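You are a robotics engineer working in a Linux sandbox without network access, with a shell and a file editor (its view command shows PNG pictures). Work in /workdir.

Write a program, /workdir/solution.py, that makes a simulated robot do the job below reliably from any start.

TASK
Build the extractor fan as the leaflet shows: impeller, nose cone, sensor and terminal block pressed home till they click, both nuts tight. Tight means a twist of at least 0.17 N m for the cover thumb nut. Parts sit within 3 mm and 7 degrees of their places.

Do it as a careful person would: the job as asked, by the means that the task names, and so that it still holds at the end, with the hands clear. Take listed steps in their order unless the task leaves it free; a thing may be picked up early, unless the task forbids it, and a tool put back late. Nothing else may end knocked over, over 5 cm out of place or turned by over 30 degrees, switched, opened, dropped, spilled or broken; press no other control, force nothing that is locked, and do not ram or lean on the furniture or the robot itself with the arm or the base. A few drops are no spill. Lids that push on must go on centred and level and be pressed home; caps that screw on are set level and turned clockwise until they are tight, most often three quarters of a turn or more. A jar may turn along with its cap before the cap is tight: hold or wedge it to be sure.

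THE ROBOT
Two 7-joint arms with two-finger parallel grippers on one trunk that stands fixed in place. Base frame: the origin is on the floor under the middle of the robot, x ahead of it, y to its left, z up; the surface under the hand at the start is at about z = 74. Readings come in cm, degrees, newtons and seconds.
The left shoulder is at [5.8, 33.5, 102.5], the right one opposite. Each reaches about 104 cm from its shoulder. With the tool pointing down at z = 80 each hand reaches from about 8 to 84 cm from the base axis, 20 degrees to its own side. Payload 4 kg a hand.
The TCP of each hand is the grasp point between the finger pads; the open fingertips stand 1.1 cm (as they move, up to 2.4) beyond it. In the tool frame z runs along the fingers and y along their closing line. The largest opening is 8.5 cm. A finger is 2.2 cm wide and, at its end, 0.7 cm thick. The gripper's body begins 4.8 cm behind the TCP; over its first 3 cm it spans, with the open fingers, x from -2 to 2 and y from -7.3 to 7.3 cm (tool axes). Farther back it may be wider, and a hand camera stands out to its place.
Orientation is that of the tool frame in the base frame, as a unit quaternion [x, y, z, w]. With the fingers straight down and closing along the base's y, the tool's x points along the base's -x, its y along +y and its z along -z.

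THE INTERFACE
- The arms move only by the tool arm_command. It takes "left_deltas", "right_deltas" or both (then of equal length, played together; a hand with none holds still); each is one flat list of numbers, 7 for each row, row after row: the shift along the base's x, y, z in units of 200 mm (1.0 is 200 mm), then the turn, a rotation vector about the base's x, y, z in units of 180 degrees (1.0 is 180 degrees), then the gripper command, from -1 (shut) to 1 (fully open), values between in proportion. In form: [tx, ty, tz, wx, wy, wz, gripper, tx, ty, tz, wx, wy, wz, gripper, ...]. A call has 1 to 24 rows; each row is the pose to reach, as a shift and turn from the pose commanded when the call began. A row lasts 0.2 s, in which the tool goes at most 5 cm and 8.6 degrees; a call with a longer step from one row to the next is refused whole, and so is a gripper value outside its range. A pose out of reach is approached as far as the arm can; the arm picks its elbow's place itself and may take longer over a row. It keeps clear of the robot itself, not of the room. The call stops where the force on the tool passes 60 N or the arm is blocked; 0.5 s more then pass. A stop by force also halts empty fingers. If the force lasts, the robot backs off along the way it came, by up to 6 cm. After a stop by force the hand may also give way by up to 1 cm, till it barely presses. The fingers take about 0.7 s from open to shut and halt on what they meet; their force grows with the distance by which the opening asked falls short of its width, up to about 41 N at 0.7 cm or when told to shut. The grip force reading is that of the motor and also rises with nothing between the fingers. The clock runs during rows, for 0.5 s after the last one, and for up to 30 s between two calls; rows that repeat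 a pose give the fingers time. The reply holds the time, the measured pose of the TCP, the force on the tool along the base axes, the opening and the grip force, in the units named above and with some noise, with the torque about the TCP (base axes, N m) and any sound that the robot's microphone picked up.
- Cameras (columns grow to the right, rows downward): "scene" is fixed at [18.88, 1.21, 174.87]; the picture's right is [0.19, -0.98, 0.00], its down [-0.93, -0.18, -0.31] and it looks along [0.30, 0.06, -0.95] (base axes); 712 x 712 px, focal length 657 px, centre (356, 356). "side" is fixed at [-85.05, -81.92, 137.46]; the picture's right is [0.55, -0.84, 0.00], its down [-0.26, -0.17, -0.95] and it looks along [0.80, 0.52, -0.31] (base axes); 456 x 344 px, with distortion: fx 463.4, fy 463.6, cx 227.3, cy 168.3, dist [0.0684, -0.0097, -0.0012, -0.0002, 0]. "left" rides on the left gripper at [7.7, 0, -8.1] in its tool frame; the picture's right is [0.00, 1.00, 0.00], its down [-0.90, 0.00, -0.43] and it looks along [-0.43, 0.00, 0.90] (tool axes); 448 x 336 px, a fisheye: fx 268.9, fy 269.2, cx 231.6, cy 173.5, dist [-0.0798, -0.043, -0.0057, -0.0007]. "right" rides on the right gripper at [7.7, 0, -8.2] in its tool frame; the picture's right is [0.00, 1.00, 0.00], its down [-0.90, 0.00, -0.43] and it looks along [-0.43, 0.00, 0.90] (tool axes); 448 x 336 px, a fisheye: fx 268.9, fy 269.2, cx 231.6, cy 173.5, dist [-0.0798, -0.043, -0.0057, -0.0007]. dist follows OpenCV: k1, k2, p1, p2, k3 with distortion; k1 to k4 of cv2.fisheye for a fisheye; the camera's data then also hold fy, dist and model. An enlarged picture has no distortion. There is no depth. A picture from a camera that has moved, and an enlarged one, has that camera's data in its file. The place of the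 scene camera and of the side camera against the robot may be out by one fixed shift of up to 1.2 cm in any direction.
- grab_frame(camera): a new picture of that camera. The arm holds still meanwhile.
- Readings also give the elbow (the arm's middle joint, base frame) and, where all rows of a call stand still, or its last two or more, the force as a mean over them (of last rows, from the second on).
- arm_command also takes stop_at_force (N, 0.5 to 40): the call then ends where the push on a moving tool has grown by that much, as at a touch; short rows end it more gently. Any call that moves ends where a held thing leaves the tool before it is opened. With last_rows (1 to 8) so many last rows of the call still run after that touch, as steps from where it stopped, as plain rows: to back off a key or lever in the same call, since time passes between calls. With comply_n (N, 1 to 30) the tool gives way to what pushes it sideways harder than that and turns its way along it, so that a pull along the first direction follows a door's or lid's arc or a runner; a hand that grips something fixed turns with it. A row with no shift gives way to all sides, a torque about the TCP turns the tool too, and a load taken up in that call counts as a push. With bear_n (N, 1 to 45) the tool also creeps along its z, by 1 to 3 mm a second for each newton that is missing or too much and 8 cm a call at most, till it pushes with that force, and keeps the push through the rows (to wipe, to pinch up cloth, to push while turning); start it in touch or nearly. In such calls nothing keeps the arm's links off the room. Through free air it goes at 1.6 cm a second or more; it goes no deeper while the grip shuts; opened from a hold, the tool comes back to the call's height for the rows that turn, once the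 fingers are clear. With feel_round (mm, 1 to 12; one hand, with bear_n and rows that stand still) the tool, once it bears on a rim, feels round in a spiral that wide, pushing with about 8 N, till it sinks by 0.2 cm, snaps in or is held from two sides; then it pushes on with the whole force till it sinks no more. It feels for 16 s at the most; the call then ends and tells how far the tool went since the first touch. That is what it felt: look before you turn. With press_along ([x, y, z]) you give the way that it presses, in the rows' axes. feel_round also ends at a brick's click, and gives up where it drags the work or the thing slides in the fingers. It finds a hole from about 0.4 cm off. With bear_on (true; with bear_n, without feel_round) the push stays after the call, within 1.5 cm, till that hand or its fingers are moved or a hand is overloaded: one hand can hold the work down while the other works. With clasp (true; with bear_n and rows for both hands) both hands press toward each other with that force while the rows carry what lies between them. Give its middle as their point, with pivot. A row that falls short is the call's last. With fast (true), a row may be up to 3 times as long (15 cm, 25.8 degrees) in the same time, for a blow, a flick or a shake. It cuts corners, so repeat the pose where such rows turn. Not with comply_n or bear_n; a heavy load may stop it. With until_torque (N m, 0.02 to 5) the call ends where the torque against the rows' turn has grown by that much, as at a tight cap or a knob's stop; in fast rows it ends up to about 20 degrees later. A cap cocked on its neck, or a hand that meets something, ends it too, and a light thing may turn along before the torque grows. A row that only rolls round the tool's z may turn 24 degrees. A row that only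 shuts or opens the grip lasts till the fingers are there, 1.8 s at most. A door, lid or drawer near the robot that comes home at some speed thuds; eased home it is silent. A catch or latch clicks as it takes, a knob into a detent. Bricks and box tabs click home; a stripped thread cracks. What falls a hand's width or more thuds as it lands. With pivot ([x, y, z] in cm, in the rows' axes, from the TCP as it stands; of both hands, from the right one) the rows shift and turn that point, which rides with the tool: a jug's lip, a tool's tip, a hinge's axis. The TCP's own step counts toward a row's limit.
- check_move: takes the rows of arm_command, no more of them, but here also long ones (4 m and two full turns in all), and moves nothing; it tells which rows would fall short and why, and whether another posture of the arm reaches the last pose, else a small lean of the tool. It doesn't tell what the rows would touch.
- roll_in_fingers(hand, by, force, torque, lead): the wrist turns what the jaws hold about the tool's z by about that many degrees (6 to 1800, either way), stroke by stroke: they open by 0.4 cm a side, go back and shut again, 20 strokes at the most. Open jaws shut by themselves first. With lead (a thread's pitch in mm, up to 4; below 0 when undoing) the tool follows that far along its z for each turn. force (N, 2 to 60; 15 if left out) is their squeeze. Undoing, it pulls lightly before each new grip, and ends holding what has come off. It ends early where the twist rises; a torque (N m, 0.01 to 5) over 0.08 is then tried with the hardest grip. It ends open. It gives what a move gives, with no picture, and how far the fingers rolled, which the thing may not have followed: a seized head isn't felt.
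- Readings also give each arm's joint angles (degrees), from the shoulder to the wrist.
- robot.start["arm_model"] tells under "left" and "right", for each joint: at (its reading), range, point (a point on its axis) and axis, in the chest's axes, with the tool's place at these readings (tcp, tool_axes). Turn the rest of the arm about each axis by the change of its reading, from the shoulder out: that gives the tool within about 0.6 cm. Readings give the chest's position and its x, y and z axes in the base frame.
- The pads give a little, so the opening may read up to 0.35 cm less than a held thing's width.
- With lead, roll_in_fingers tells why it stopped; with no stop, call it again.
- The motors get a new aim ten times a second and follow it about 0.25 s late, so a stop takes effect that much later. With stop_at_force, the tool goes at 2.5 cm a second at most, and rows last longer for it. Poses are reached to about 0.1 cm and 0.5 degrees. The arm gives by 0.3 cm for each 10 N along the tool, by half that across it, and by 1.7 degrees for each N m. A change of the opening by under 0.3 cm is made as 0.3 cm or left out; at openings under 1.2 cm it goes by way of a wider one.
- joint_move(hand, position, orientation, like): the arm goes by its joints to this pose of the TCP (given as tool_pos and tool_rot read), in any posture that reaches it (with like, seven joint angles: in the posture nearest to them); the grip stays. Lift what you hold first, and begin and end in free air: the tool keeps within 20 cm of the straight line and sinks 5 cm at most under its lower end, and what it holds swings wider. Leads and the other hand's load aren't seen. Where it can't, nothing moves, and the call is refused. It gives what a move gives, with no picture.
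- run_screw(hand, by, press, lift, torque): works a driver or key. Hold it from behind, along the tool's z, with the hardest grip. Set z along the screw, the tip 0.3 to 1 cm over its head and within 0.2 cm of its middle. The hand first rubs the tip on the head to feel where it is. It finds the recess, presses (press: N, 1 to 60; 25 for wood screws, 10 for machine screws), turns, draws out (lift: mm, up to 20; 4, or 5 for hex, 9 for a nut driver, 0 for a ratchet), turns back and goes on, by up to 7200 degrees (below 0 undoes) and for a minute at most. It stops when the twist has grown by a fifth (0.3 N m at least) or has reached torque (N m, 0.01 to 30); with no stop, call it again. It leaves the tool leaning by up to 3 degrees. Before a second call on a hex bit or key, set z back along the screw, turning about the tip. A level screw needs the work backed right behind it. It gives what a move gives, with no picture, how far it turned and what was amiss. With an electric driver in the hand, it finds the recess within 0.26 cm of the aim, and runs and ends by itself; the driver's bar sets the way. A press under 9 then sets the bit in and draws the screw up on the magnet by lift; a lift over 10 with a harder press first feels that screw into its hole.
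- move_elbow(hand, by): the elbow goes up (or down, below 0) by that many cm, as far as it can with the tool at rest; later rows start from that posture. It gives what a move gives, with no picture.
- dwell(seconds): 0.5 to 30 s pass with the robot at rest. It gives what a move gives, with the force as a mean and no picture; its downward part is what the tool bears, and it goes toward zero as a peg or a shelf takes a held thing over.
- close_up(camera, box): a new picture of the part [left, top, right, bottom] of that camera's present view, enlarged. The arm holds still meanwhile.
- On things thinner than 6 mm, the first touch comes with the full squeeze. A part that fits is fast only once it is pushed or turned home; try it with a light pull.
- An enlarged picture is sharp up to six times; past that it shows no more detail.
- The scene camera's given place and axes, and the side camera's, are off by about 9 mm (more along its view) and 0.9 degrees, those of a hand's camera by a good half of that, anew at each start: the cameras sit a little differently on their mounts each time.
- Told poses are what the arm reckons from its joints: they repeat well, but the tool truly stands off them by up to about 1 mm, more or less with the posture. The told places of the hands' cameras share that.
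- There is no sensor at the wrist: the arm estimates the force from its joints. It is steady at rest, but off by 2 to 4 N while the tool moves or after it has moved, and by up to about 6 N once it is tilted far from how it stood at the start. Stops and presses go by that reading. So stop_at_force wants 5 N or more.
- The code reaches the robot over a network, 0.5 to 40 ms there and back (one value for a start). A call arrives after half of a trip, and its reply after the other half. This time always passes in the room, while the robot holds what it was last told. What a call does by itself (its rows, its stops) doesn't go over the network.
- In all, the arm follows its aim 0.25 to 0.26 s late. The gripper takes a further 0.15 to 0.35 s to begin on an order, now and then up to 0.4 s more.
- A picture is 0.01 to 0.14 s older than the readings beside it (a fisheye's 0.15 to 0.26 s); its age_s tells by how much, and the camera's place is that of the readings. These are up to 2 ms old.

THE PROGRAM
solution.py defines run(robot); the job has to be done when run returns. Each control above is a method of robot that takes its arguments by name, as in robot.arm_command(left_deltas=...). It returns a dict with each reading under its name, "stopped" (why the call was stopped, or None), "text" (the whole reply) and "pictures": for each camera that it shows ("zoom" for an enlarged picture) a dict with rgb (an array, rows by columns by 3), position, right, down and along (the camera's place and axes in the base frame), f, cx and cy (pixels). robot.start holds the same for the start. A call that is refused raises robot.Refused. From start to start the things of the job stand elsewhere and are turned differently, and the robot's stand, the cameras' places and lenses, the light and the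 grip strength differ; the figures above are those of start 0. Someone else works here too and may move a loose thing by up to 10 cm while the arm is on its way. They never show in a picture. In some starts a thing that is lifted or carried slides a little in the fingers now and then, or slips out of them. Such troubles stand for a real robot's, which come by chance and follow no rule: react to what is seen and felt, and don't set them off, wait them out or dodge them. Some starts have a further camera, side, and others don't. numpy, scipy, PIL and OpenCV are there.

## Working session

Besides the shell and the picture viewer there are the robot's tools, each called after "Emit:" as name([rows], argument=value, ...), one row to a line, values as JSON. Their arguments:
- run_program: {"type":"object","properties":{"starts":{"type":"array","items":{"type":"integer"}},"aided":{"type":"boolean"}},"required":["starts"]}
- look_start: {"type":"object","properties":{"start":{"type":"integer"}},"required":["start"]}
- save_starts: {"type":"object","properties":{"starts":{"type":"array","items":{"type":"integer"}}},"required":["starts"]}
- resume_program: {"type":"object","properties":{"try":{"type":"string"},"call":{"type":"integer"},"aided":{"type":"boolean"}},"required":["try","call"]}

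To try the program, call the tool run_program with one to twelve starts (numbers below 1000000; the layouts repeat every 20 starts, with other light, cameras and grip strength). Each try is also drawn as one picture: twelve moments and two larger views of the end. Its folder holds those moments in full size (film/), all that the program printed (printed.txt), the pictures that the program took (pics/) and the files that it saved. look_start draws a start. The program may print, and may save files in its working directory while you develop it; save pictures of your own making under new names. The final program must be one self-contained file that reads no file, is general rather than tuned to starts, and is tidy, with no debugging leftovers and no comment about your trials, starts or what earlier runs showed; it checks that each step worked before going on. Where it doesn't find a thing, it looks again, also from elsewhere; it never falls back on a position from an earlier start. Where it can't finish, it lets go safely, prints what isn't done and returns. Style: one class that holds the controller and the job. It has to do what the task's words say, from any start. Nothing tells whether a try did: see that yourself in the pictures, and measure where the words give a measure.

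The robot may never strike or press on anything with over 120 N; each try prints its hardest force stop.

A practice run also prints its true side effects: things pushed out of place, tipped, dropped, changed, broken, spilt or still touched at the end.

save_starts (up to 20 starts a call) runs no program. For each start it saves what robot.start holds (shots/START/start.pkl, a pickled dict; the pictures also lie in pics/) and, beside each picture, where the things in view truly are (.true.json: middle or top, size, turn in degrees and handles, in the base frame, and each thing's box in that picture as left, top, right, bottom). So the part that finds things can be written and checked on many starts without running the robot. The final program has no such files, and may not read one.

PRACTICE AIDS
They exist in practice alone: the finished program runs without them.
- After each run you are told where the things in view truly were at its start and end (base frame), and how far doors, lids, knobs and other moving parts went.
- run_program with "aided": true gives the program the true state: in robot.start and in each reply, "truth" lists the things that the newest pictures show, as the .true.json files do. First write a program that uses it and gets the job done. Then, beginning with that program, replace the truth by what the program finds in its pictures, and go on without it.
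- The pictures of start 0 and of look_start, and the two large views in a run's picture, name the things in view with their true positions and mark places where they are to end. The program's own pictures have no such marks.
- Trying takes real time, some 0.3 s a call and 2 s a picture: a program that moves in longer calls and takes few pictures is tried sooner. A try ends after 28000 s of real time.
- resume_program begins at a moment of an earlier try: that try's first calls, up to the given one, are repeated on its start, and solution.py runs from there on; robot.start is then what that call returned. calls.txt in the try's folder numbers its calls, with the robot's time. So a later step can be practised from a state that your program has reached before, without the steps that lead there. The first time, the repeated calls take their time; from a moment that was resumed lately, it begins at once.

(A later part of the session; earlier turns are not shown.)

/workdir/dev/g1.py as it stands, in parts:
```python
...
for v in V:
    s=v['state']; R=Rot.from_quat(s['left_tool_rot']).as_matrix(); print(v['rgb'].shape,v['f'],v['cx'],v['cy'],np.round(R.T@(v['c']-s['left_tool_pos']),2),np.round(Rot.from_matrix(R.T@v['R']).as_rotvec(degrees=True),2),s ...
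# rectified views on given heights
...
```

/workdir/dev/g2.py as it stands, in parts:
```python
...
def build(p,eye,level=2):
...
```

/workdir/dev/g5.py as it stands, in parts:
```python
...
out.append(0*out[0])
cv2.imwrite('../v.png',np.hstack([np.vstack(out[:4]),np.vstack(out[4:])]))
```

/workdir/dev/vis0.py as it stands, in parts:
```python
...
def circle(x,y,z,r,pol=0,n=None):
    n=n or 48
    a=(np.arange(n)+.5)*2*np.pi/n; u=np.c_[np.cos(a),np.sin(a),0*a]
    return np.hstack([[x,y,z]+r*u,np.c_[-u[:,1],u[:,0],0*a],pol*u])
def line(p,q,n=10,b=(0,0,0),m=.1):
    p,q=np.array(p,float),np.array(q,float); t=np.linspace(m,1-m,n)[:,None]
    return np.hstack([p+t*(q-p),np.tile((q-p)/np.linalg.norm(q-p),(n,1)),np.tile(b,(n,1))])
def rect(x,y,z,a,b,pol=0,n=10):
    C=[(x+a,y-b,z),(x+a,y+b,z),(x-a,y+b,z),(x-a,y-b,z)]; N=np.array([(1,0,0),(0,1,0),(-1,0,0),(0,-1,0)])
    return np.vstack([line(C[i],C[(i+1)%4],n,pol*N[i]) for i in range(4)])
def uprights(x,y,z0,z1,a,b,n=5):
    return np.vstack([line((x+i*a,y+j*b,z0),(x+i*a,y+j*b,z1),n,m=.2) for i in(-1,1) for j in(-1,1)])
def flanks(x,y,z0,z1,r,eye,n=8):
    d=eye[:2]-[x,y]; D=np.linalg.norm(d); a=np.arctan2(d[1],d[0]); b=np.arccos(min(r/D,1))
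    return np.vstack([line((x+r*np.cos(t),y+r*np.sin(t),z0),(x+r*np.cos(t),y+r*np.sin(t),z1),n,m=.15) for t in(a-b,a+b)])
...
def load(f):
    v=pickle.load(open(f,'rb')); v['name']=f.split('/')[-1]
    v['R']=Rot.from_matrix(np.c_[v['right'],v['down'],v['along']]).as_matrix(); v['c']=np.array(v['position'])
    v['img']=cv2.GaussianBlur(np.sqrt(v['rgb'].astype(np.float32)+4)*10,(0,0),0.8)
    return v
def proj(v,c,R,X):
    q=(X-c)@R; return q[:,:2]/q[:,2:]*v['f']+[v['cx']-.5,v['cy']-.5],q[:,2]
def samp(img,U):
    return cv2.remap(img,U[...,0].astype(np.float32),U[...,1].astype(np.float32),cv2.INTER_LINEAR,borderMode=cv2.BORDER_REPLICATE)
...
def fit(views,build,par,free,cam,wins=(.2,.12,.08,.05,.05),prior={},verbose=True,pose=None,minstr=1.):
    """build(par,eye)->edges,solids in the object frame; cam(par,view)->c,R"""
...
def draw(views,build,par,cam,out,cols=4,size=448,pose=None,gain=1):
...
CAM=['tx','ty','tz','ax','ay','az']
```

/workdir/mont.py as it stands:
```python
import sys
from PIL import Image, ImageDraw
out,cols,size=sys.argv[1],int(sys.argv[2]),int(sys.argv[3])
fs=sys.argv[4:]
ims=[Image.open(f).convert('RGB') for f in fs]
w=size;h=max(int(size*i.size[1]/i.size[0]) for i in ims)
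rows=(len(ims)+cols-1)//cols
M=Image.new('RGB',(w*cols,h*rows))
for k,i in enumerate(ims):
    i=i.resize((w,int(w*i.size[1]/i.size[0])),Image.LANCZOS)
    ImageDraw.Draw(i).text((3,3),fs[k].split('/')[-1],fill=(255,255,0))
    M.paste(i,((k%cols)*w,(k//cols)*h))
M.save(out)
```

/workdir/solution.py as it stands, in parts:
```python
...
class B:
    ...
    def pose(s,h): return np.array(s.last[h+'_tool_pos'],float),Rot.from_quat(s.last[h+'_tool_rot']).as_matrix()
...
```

Emit:
run_program(starts=[1])

```text
start 1: the program ran to its end; ended at 138 s after 108 calls; force stops 0; side effects: none; picture: runs/007_start1/film.png
truly, at the start (base frame, cm): fan back plate middle [50.8, 11.0, 78.1], turned -95.0 degrees; fan motor middle [43.3, 33.7, 76.3], turned -25.0 degrees; timer board middle [61.0, 31.6, 76.5], turned -90.0 degrees; capacitor middle [62.5, 39.3, 76.3], turned 84.0 degrees; fan cover middle [58.5, -13.8, 78.6], turned -91.0 degrees; impeller middle [49.1, 43.3, 75.7], turned 74.0 degrees; nose cone middle [53.6, 34.5, 75.1], turned 93.0 degrees; humidity sensor middle [60.9, 35.0, 75.0], turned -171.0 degrees; terminal block middle [64.5, 45.8, 75.0], turned 81.0 degrees; cover thumb nut middle [42.9, -12.6, 75.5], turned -32.0 degrees; cover thumb nut middle [42.1, -3.7, 75.5], turned 138.0 degrees; fan parts tray middle [53.6, 37.6, 74.7], turned -90.0 degrees; fan cover tray middle [55.0, -13.7, 74.6], turned -91.0 degrees
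truly, at the end (base frame, cm): fan back plate middle [50.8, 11.0, 78.1], turned -95.0 degrees; fan motor middle [43.3, 33.7, 76.3], turned -25.0 degrees; timer board middle [61.0, 31.6, 76.5], turned -90.0 degrees; capacitor middle [62.5, 39.3, 76.3], turned 84.0 degrees; fan cover middle [58.5, -13.8, 78.6], turned -91.0 degrees; impeller middle [49.1, 43.3, 75.7], turned 74.0 degrees; nose cone middle [53.6, 34.5, 75.1], turned 93.0 degrees; humidity sensor middle [60.9, 35.0, 75.0], turned -171.0 degrees; terminal block middle [64.5, 45.8, 75.0], turned 81.0 degrees; cover thumb nut middle [42.9, -12.6, 75.5], turned -32.0 degrees; cover thumb nut middle [42.1, -3.7, 75.5], turned 138.0 degrees; fan leaflet middle [89.5, 14.2, 87.3], turned -90.0 degrees; fan parts tray middle [53.6, 37.6, 74.7], turned -90.0 degrees; fan cover tray middle [55.0, -13.7, 74.6], turned -91.0 degrees
180 0 19.8 [43.0, 56.5, 6.6, 33.7, -5.6, 90.0, -39.2] [55.93, 10.96, 94.59] 8.51
90 0 24.2 [51.9, 44.2, 24.2, 61.6, -17.1, 77.4, -119.9] [50.85, 5.79, 94.41] 8.51
270 0 31.4 [44.3, 57.2, -12.1, 33.5, 10.0, 89.9, 38.6] [50.81, 16.16, 94.5] 8.51
330 0 35.1 [39.5, 49.1, -24.3, 53.4, 18.5, 80.5, 91.2] [46.29, 13.7, 94.44] 8.51
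270 -20 38.0 [52.6, 72.3, -13.2, 3.2, 19.5, 112.3, 68.9] [48.47, 17.92, 93.0] 8.51
225 20 42.5 [40.5, 32.5, -5.7, 83.8, 3.9, 44.0, -2.1] [49.68, 9.83, 95.1] 8.51
180 0 47.3 [20.8, 44.3, 6.4, 48.8, -4.4, 87.0, -15.9] [63.73, -13.79, 99.94] 8.51
90 -20 52.0 [7.6, 33.9, 18.4, 78.3, -31.3, 74.6, -72.0] [58.47, -25.16, 97.1] 8.51
270 -20 59.7 [36.2, 57.6, -7.6, 30.9, 22.2, 104.5, 52.4] [58.54, -2.43, 97.07] 8.51
330 -20 63.7 [27.9, 25.8, -20.3, 93.4, 32.4, 61.0, 88.1] [48.59, -8.09, 96.99] 8.51
225 20 68.8 [7.6, 22.8, -8.2, 89.1, -8.7, 51.3, 35.0] [57.45, -14.95, 100.65] 8.51
270 0 72.5 [21.5, 27.5, -15.5, 101.0, 9.0, 52.5, 48.9] [42.86, -9.53, 90.02] 8.51
90 -20 79.7 [16.0, 21.9, 20.1, 116.5, -37.1, 49.9, -61.1] [42.92, -21.85, 89.45] 8.51
270 -30 87.1 [47.2, 50.8, -9.9, 68.0, 24.3, 87.9, 28.4] [42.9, -1.12, 87.62] 8.51
330 -35 90.7 [59.7, 31.6, -18.3, 118.7, 53.5, 57.7, 33.1] [32.01, -6.33, 86.61] 8.51
225 20 95.8 [5.2, 12.9, -20.0, 123.4, -6.0, 25.9, 26.0] [41.62, -13.9, 92.08] 8.51
side 104.3 [-8.1, 19.7, 3.0, 84.0, -54.8, 91.3, -72.4] [49.98, -15.37, 117.07] 8.51
0 112.2 [-12.0, 31.8, -50.4, 84.1, 24.8, 75.6, 49.7] [50.04, 18.04, 100.02] 4.23
-0.5 115.0 [-12.0, 31.8, -50.4, 84.1, 24.8, 75.6, 49.7] [50.04, 18.04, 100.02] 2.12
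-1 117.8 [-12.0, 31.8, -50.4, 84.1, 24.8, 75.6, 49.7] [50.04, 18.04, 100.02] 0.0
-1 122.6 [-6.5, 54.9, -36.2, 54.5, 29.5, 78.5, 37.0] [67.94, 25.0, 89.98] 0.0
-0.75 125.5 [-6.5, 54.8, -36.2, 54.5, 29.5, 78.5, 37.0] [67.94, 25.0, 89.98] 1.08
-0.5 128.4 [-6.5, 54.8, -36.2, 54.5, 29.5, 78.5, 37.0] [67.94, 25.0, 89.98] 2.07
0 131.6 [-6.5, 54.8, -36.2, 54.5, 29.5, 78.5, 37.0] [67.94, 25.0, 89.98] 4.28
0.5 134.8 [-6.5, 54.8, -36.2, 54.5, 29.5, 78.5, 37.0] [67.94, 25.0, 89.98] 6.39
1 138.0 [-6.5, 54.8, -36.2, 54.5, 29.5, 78.5, 37.0] [67.94, 25.0, 89.98] 8.49
```

```bash
cd /workdir/runs/007_start1; python3 ../../mont.py ../../v2.png 5 300 cover[0-4].png knob[0-3].png hole0.png nut[0-4].png; cd ../../dev; cat > g6.py <<'E'
from vis0 import *
ims=[]
for n,ax,ext in[('g0',0,(-13,17,-24,6)),('g1',1,(-15,15,-24,6)),('g2',1,(-9,9,-14,4)),('g3',1,(-9,9,-14,4)),('g4',1,(-9,9,-14,4)),('g5',1,(-9,9,-14,4))]:
    v=load(f'../runs/007_start1/{n}.pkl'); s=v['state']; R=Rot.from_quat(s['left_tool_rot']).as_matrix()
    N=600; a,b=np.meshgrid(np.linspace(ext[0],ext[1],N),np.linspace(ext[2],ext[3],N)); X=np.zeros((N*N,3)); X[:,ax]=a.ravel(); X[:,2]=b.ravel()
    im=samp(v['rgb'],proj(v,v['c'],v['R'],X@R.T+s['left_tool_pos'])[0].reshape(N,N,2)); im=(255*(im/255)**.6).astype(np.uint8)
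    k=N/(ext[1]-ext[0])
    for t in range(-30,30,2):
        if ext[0]<t<ext[1]: j=int((t-ext[0])*k); im[::5,j]=(255,0,0); cv2.putText(im,str(t),(j,12),0,.4,(255,255,0))
        if ext[2]<t<ext[3]: j=int((t-ext[2])*k); im[j,::5]=(255,0,0); cv2.putText(im,str(t),(0,j),0,.4,(255,255,0))
    ims.append(im)
cv2.imwrite('../v.png',np.vstack([np.hstack(ims[:3]),np.hstack(ims[3:])])[...,::-1])
E
python3 g6.py
```

```text
(no output)
```

View /workdir/v.png

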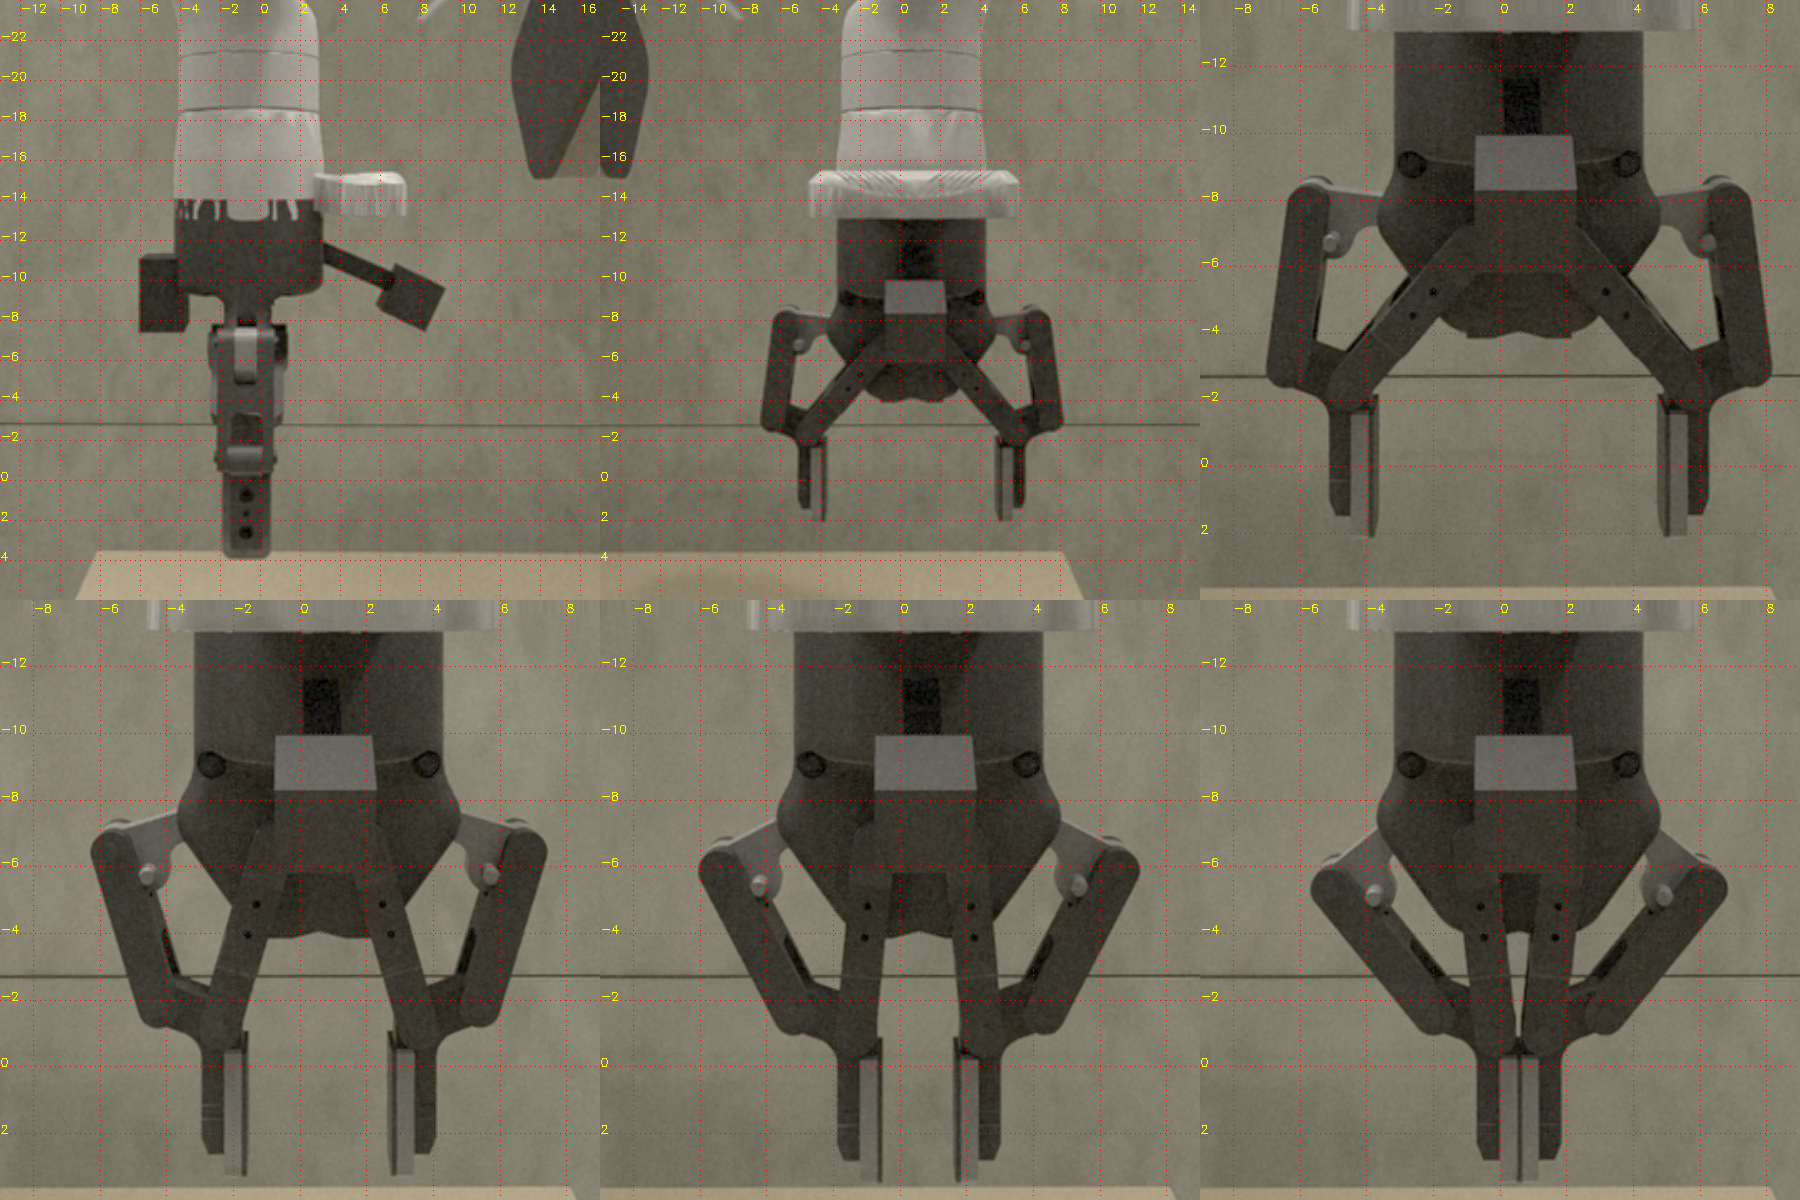

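View /workdir/v2.png

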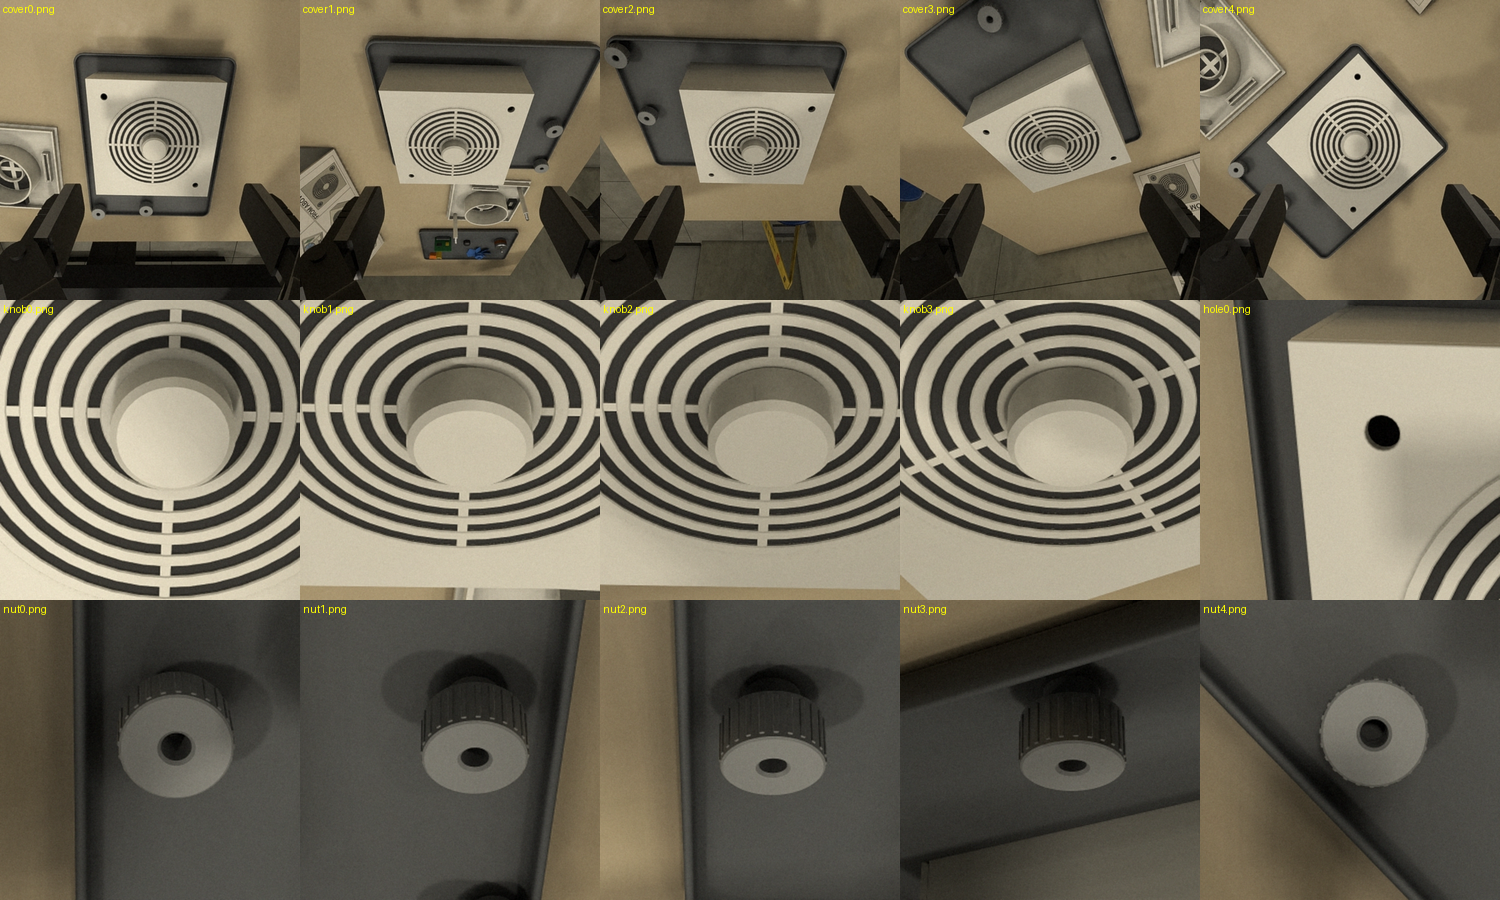

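```bash
cd /workdir/dev; cat > g7.py <<'E'
from vis0 import *
import g2
Rm=np.array([[0,1,0],[-np.cos(np.radians(25.47)),0,-np.sin(np.radians(25.47))],[-np.sin(np.radians(25.47)),0,np.cos(np.radians(25.47))]]).T
for h,pat in[('left','../runs/006_start1/*.pkl'),('right','../runs/007_start1/[rckhn]*.pkl')]:
    A=[];Bm=[];D=[]
    for f in sorted(glob.glob(pat)):
        v=load(f); s=v['state']; R=Rot.from_quat(s[h+'_tool_rot']).as_matrix()
        Bm.append(Rot.from_matrix(Rm.T@R.T@v['R']).as_rotvec(degrees=True)); Rt=v['R']@Rm.T
        A.append(Rt.T@(v['c']-s[h+'_tool_pos'])); D.append(v['c']-Rt@[7.7,0,-8.18]-s[h+'_tool_pos'])
        if v['name'].startswith('v0_'): print(v['c'],v['along'],v['right'])
    print(h,np.mean(A,0).round(3),np.std(A,0).round(3),np.mean(Bm,0).round(3),np.std(Bm,0).round(3),np.mean(D,0).round(3),np.std(D,0).round(3))
P=pickle.load(open('p3.pkl','rb'))
V=[load(f'../runs/007_start1/r{i}_all.pkl') for i in range(6)]
p=dict(P,**{k:0 for k in CAM}); b0=lambda p,e:g2.build(p,e,0); pr={k:(0,1) for k in CAM}
p,_,_=fit(V,b0,p,['x','y','yaw','tx','ty','tz'],cam0,(1,.7,.5,.4),pr)
p,_,_=fit(V,g2.build,p,['x','y','z','yaw']+CAM,cam0,(.5,.3,.2,.1,.08,.06),pr)
pickle.dump(p,open('pr.pkl','wb')); C={k:p[k] for k in CAM}; Z=p['z']+.4
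def cover(p,e):
    g=type('G',(),p); E=[rect(0,0,g.h,g.a,g.a,0,30),rect(0,0,0,g.a,g.a,0,30),uprights(0,0,0,g.h,g.a,g.a,10),circle(0,0,g.zk,g.rk),circle(0,0,g.zk2,g.rk2),flanks(0,0,g.h+.2,g.zk2,g.rk2,e)]
    E+=[circle(s*g.px,-s*g.px,g.h,g.rh,1,16) for s in(-1,1)]
    for k in range(6): E+=[circle(0,0,g.zg,g.r0+k*g.dr,-1,64),circle(0,0,g.zg,g.r0+k*g.dr+g.w,1,64)]
    return np.vstack(E),[('box',0,0,0,g.h,(g.a,g.a)),('round',0,0,0,g.zk2,g.rk2)]
def nut(p,e):
    g=type('G',(),p)
    return np.vstack([circle(0,0,g.h,g.r,-1),circle(0,0,g.h,g.rh,1,20),circle(0,0,g.z1,g.R),flanks(0,0,g.z1,g.h,g.R,e),circle(0,0,0,g.rb,0,24),flanks(0,0,0,g.z1,g.rb,e,4)]),[('round',0,0,g.z1,g.h,g.r),('round',0,0,0,g.z1,g.rb)]
V=[load(f'../runs/007_start1/{n}{i}.pkl') for n in('cover','knob','hole') for i in range(5)]
g=dict(h=6.7,a=8.5,zk=8.4,rk=1.45,zk2=8.25,rk2=1.6,px=6.4,rh=.42,zg=6.75,r0=1.75,dr=.75,w=.33)
p=dict(g,x=58.55,y=-13.8,z=Z,yaw=-91,**C)
p,_,_=fit(V,cover,p,['x','y','yaw']+list(g),cam0,(.3,.2,.15,.1,.08,.05),{k:(p[k],.3) for k in g})
draw([V[0],V[3],V[5],V[8],V[10]],cover,p,cam0,'_a.png',5,400,gain=1.2)
V=[load(f'../runs/007_start1/nut{i}.pkl') for i in range(5)]
g=dict(h=2.2,r=1.17,R=1.23,rh=.3,z1=1.,rb=.7); p=dict(g,x=42.9,y=-12.6,z=Z,yaw=0,**C)
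p,_,_=fit(V,nut,p,['x','y']+list(g),cam0,(.3,.2,.15,.1,.08,.05),{k:(p[k],.3) for k in g})
draw(V,nut,p,cam0,'_b.png',5,400,gain=1.8)
# pads
def pad(p,e):
    g=type('G',(),p); s=g.s; y0=s*g.y0; y1=s*(g.y0+g.t); a=g.a; z=g.zt
    E=[line((x,y,z-3.4),(x,y,z-.4),16) for x in(-a,a) for y in(y0,y1)]+[line((-.8,y,z),(.8,y,z),10) for y in(y0,y1)]+[line((a,y0,z-g.c),(a,y1,z-g.c),8,m=.2)]
    return np.vstack(E)+[g.x0,0,0,0,0,0,0,0,0],[('box',g.x0,(y0+y1)/2,z-3.75,z,(a,g.t/2))]
ims=[]
for k in range(6):
    for s in(-1,1):
        v=load(f'../runs/007_start1/f{k}_{s+1}.pkl'); w=v['state']['left_opening']
        v['c']=np.array([7.7,0,-8.18]); v['R']=Rm
        p=dict(x=0,y=0,z=0,yaw=0,s=s,y0=w/2,t=.65,a=1.1,x0=0,c=.05,zt=1.1+np.sqrt(5.715**2-(w/2-.49)**2)-4.36,**{k:P[k] for k in CAM})
        print(w,s,end=' ')
        p,_,_=fit([v],pad,p,['y0','zt','x0'],cam0,(.2,.1,.06,.04),{'x0':(0,.3)},minstr=.5)
        if k in(0,2,5) and len(ims)<5: draw([v],pad,p,cam0,'_c.png',1,400,gain=2); ims.append(cv2.imread('_c.png'))
cv2.imwrite('../v.png',np.vstack([cv2.imread('_a.png'),cv2.imread('_b.png'),np.hstack(ims)]))
E
time python3 g7.py
```

```text
[62.48 11.02 99.9 ] [-0.4335  0.0024 -0.9012] [-0.0034 -1.     -0.001 ]
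[62.48 11.02 99.9 ] [-0.4335  0.0023 -0.9012] [-0.0034 -1.     -0.001 ]
[62.48 11.02 99.91] [-0.4334  0.0023 -0.9013] [-0.0034 -1.     -0.001 ]
[62.48 11.02 99.9 ] [-0.4335  0.0023 -0.9012] [-0.0034 -1.     -0.001 ]
[62.48 11.02 99.9 ] [-0.4335  0.0024 -0.9012] [-0.0034 -1.     -0.001 ]
[62.48 11.02 99.91] [-0.4334  0.0023 -0.9013] [-0.0034 -1.     -0.001 ]
[62.48 11.02 99.91] [-0.4334  0.0023 -0.9012] [-3.4e-03 -1.0e+00 -9.0e-04]
[62.48 11.02 99.9 ] [-0.4335  0.0023 -0.9012] [-0.0034 -1.     -0.001 ]
[62.48 11.02 99.9 ] [-0.4334  0.0023 -0.9012] [-0.0034 -1.     -0.001 ]
left [ 7.699e+00 -4.000e-03 -8.183e+00] [0.049 0.043 0.023] [-0.019  0.032 -0.022] [0.064 0.043 0.044] [0.052 0.031 0.009] [0.02  0.022 0.014]
right [ 7.664e+00 -7.000e-03 -8.133e+00] [0.055 0.05  0.02 ] [-0.05   0.007 -0.041] [0.061 0.045 0.044] [-0.042 -0.065 -0.051] [0.016 0.019 0.014]
n 2268 med|r| mm 0.174 {'x': 50.727, 'y': 10.904, 'yaw': -94.59, 'tx': -0.575, 'ty': 0.507, 'tz': -0.246}
n 5969 med|r| mm 0.161 {'x': 50.731, 'y': 10.904, 'z': 74.024, 'yaw': -93.218, 'tx': -1.051, 'ty': 0.253, 'tz': -0.189, 'ax': -0.505, 'ay': 0.933, 'az': -1.149}
n 8396 med|r| mm 0.112 {'x': 58.493, 'y': -13.881, 'yaw': -90.079, 'h': 6.709, 'a': 8.504, 'zk': 8.303, 'rk': 1.509, 'zk2': 8.109, 'rk2': 1.702, 'px': 6.401, 'rh': 0.34, 'zg': 6.82, 'r0': 2.005, 'dr': 0.749, 'w': 0.338}
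n 548 med|r| mm 0.131 {'x': 42.789, 'y': -12.68, 'h': 2.096, 'r': 1.248, 'R': 1.241, 'rh': 0.328, 'z1': 0.784, 'rb': 0.713}
0.0 -1 n 51 med|r| mm 0.01 {'y0': -0.005, 'zt': 4.858, 'x0': -1.805}
0.0 1 n 64 med|r| mm 0.102 {'y0': -0.062, 'zt': 2.325, 'x0': -0.147}
1.08 -1 n 62 med|r| mm 0.021 {'y0': 0.548, 'zt': 2.038, 'x0': 0.073}
1.08 1 n 66 med|r| mm 0.009 {'y0': 0.531, 'zt': 1.947, 'x0': 0.128}
2.07 -1 n 66 med|r| mm 0.027 {'y0': 1.044, 'zt': 2.011, 'x0': 0.078}
2.07 1 n 66 med|r| mm 0.006 {'y0': 1.027, 'zt': 1.955, 'x0': 0.11}
4.28 -1 n 51 med|r| mm 0.015 {'y0': 2.144, 'zt': 1.854, 'x0': 0.052}
4.28 1 n 57 med|r| mm 0.01 {'y0': 2.122, 'zt': 1.791, 'x0': 0.087}
6.39 -1 n 58 med|r| mm 0.021 {'y0': 3.19, 'zt': 1.734, 'x0': 0.046}
6.39 1 n 50 med|r| mm 0.006 {'y0': 3.172, 'zt': 1.715, 'x0': 0.06}
8.49 -1 n 58 med|r| mm 0.023 {'y0': 4.249, 'zt': 1.064, 'x0': 0.031}
8.49 1 n 64 med|r| mm 0.011 {'y0': 4.22, 'zt': 1.033, 'x0': 0.049}
real	0m3.272s
user	0m3.235s
sys	0m0.183s
```

View /workdir/v.png

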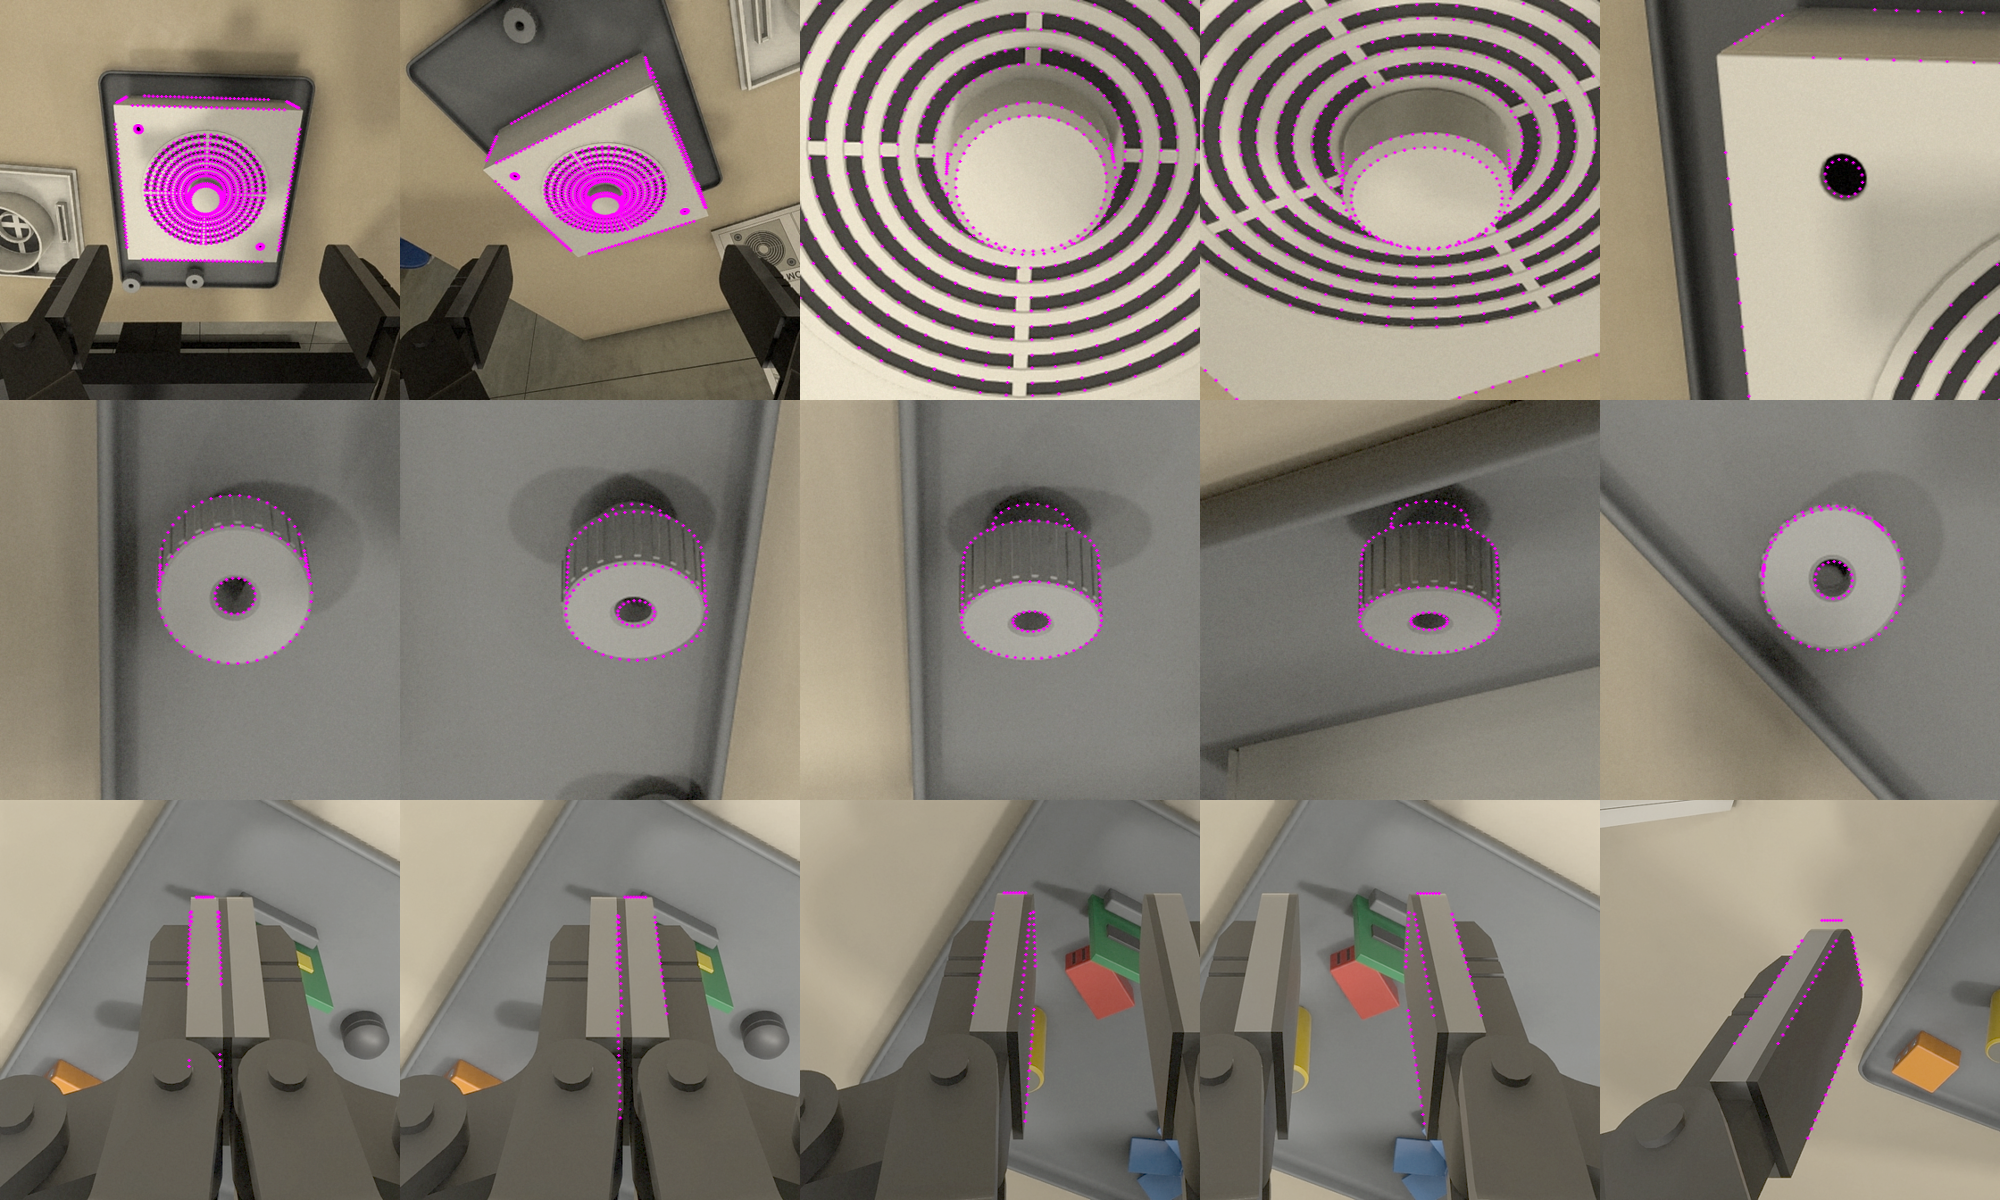

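```bash
cd /workdir
cd dev; python3 - <<'E'
from vis0 import *
k=[-0.0798,-0.043,-0.0057,-0.0007]
for f in ['../runs/006_start1/v0_all.pkl','../runs/006_start1/v0_p1.pkl','../runs/006_start1/v0_slot.pkl','../runs/007_start1/f5_0.pkl','../runs/007_start1/f2_0.pkl','../runs/004_start1/f0.pkl','../runs/004_start1/f2.pkl','../runs/007_start1/cover0.pkl']:
    v=load(f); b=np.round(v['box']); K=np.array([[268.9,0,231.6],[0,269.2,173.5],[0,0,1]])
    P=np.array([[b[0],b[1]],[b[2],b[1]],[b[0],b[3]],[b[2],b[3]],[(b[0]+b[2])/2,(b[1]+b[3])/2]],float)
    U=cv2.fisheye.undistortPoints(P[None],K,np.array(k))[0]
    print(b,v['f'],np.round(U*v['f']+[v['cx'],v['cy']]).ravel())
E
ls ../runs/006_start1/pics | head -5; cat ../runs/006_start1/pics/001*.json; stat -c '%y %n' ../runs/006_start1/{solution.py,v0_seat.pkl,v0_all.pkl,term4.pkl,film.png}
```

```text
[ 99.  73. 365. 273.] 371.8 [ -0.  56. 448.  56.   0. 392. 447. 392. 223. 224.]
[116.  94. 188. 148.] 1378.8 [  0.  59. 440.  94.  27. 379. 448. 390. 243. 238.]
[242. 128. 344. 205.] 1066.1 [  1.  73. 448.  57.   0. 381. 444. 391. 208. 227.]
[ 69. 186. 211. 292.] 585.5 [ 66.  63. 448.  58.  -0. 390. 444. 313. 277. 185.]
[133. 186. 283. 298.] 687.7 [ 32.  52. 434.  51.  -0. 397. 448. 376. 238. 199.]
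[  0 170 224 336] 206.7 [ 1.34000000e+02 -0.00000000e+00  4.37000000e+02  2.00000000e+00
 -2.06699557e+08 -2.06699996e+08  4.36000000e+02  1.55000000e+02
  3.38000000e+02  7.40000000e+01]
[112 170 336 336] 392.5 [ 52.  56. 406.  56.  -0. 392. 448. 379. 232. 182.]
[ 88.  67. 375. 282.] 330.1 [  1.  56. 447.  57.  -0. 391. 448. 391. 224. 223.]
000_left.json
000_left.png
000_right.json
000_right.png
000_scene.json
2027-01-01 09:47:16.168013421 +0000 ../runs/006_start1/solution.py
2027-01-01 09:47:30.810595154 +0000 ../runs/006_start1/v0_seat.pkl
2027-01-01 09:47:37.738515879 +0000 ../runs/006_start1/v0_all.pkl
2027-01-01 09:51:56.809327561 +0000 ../runs/006_start1/term4.pkl
1970-01-01 00:00:00.000000000 +0000 ../runs/006_start1/film.pngcat: '../runs/006_start1/pics/001*.json': No such file or directory
```

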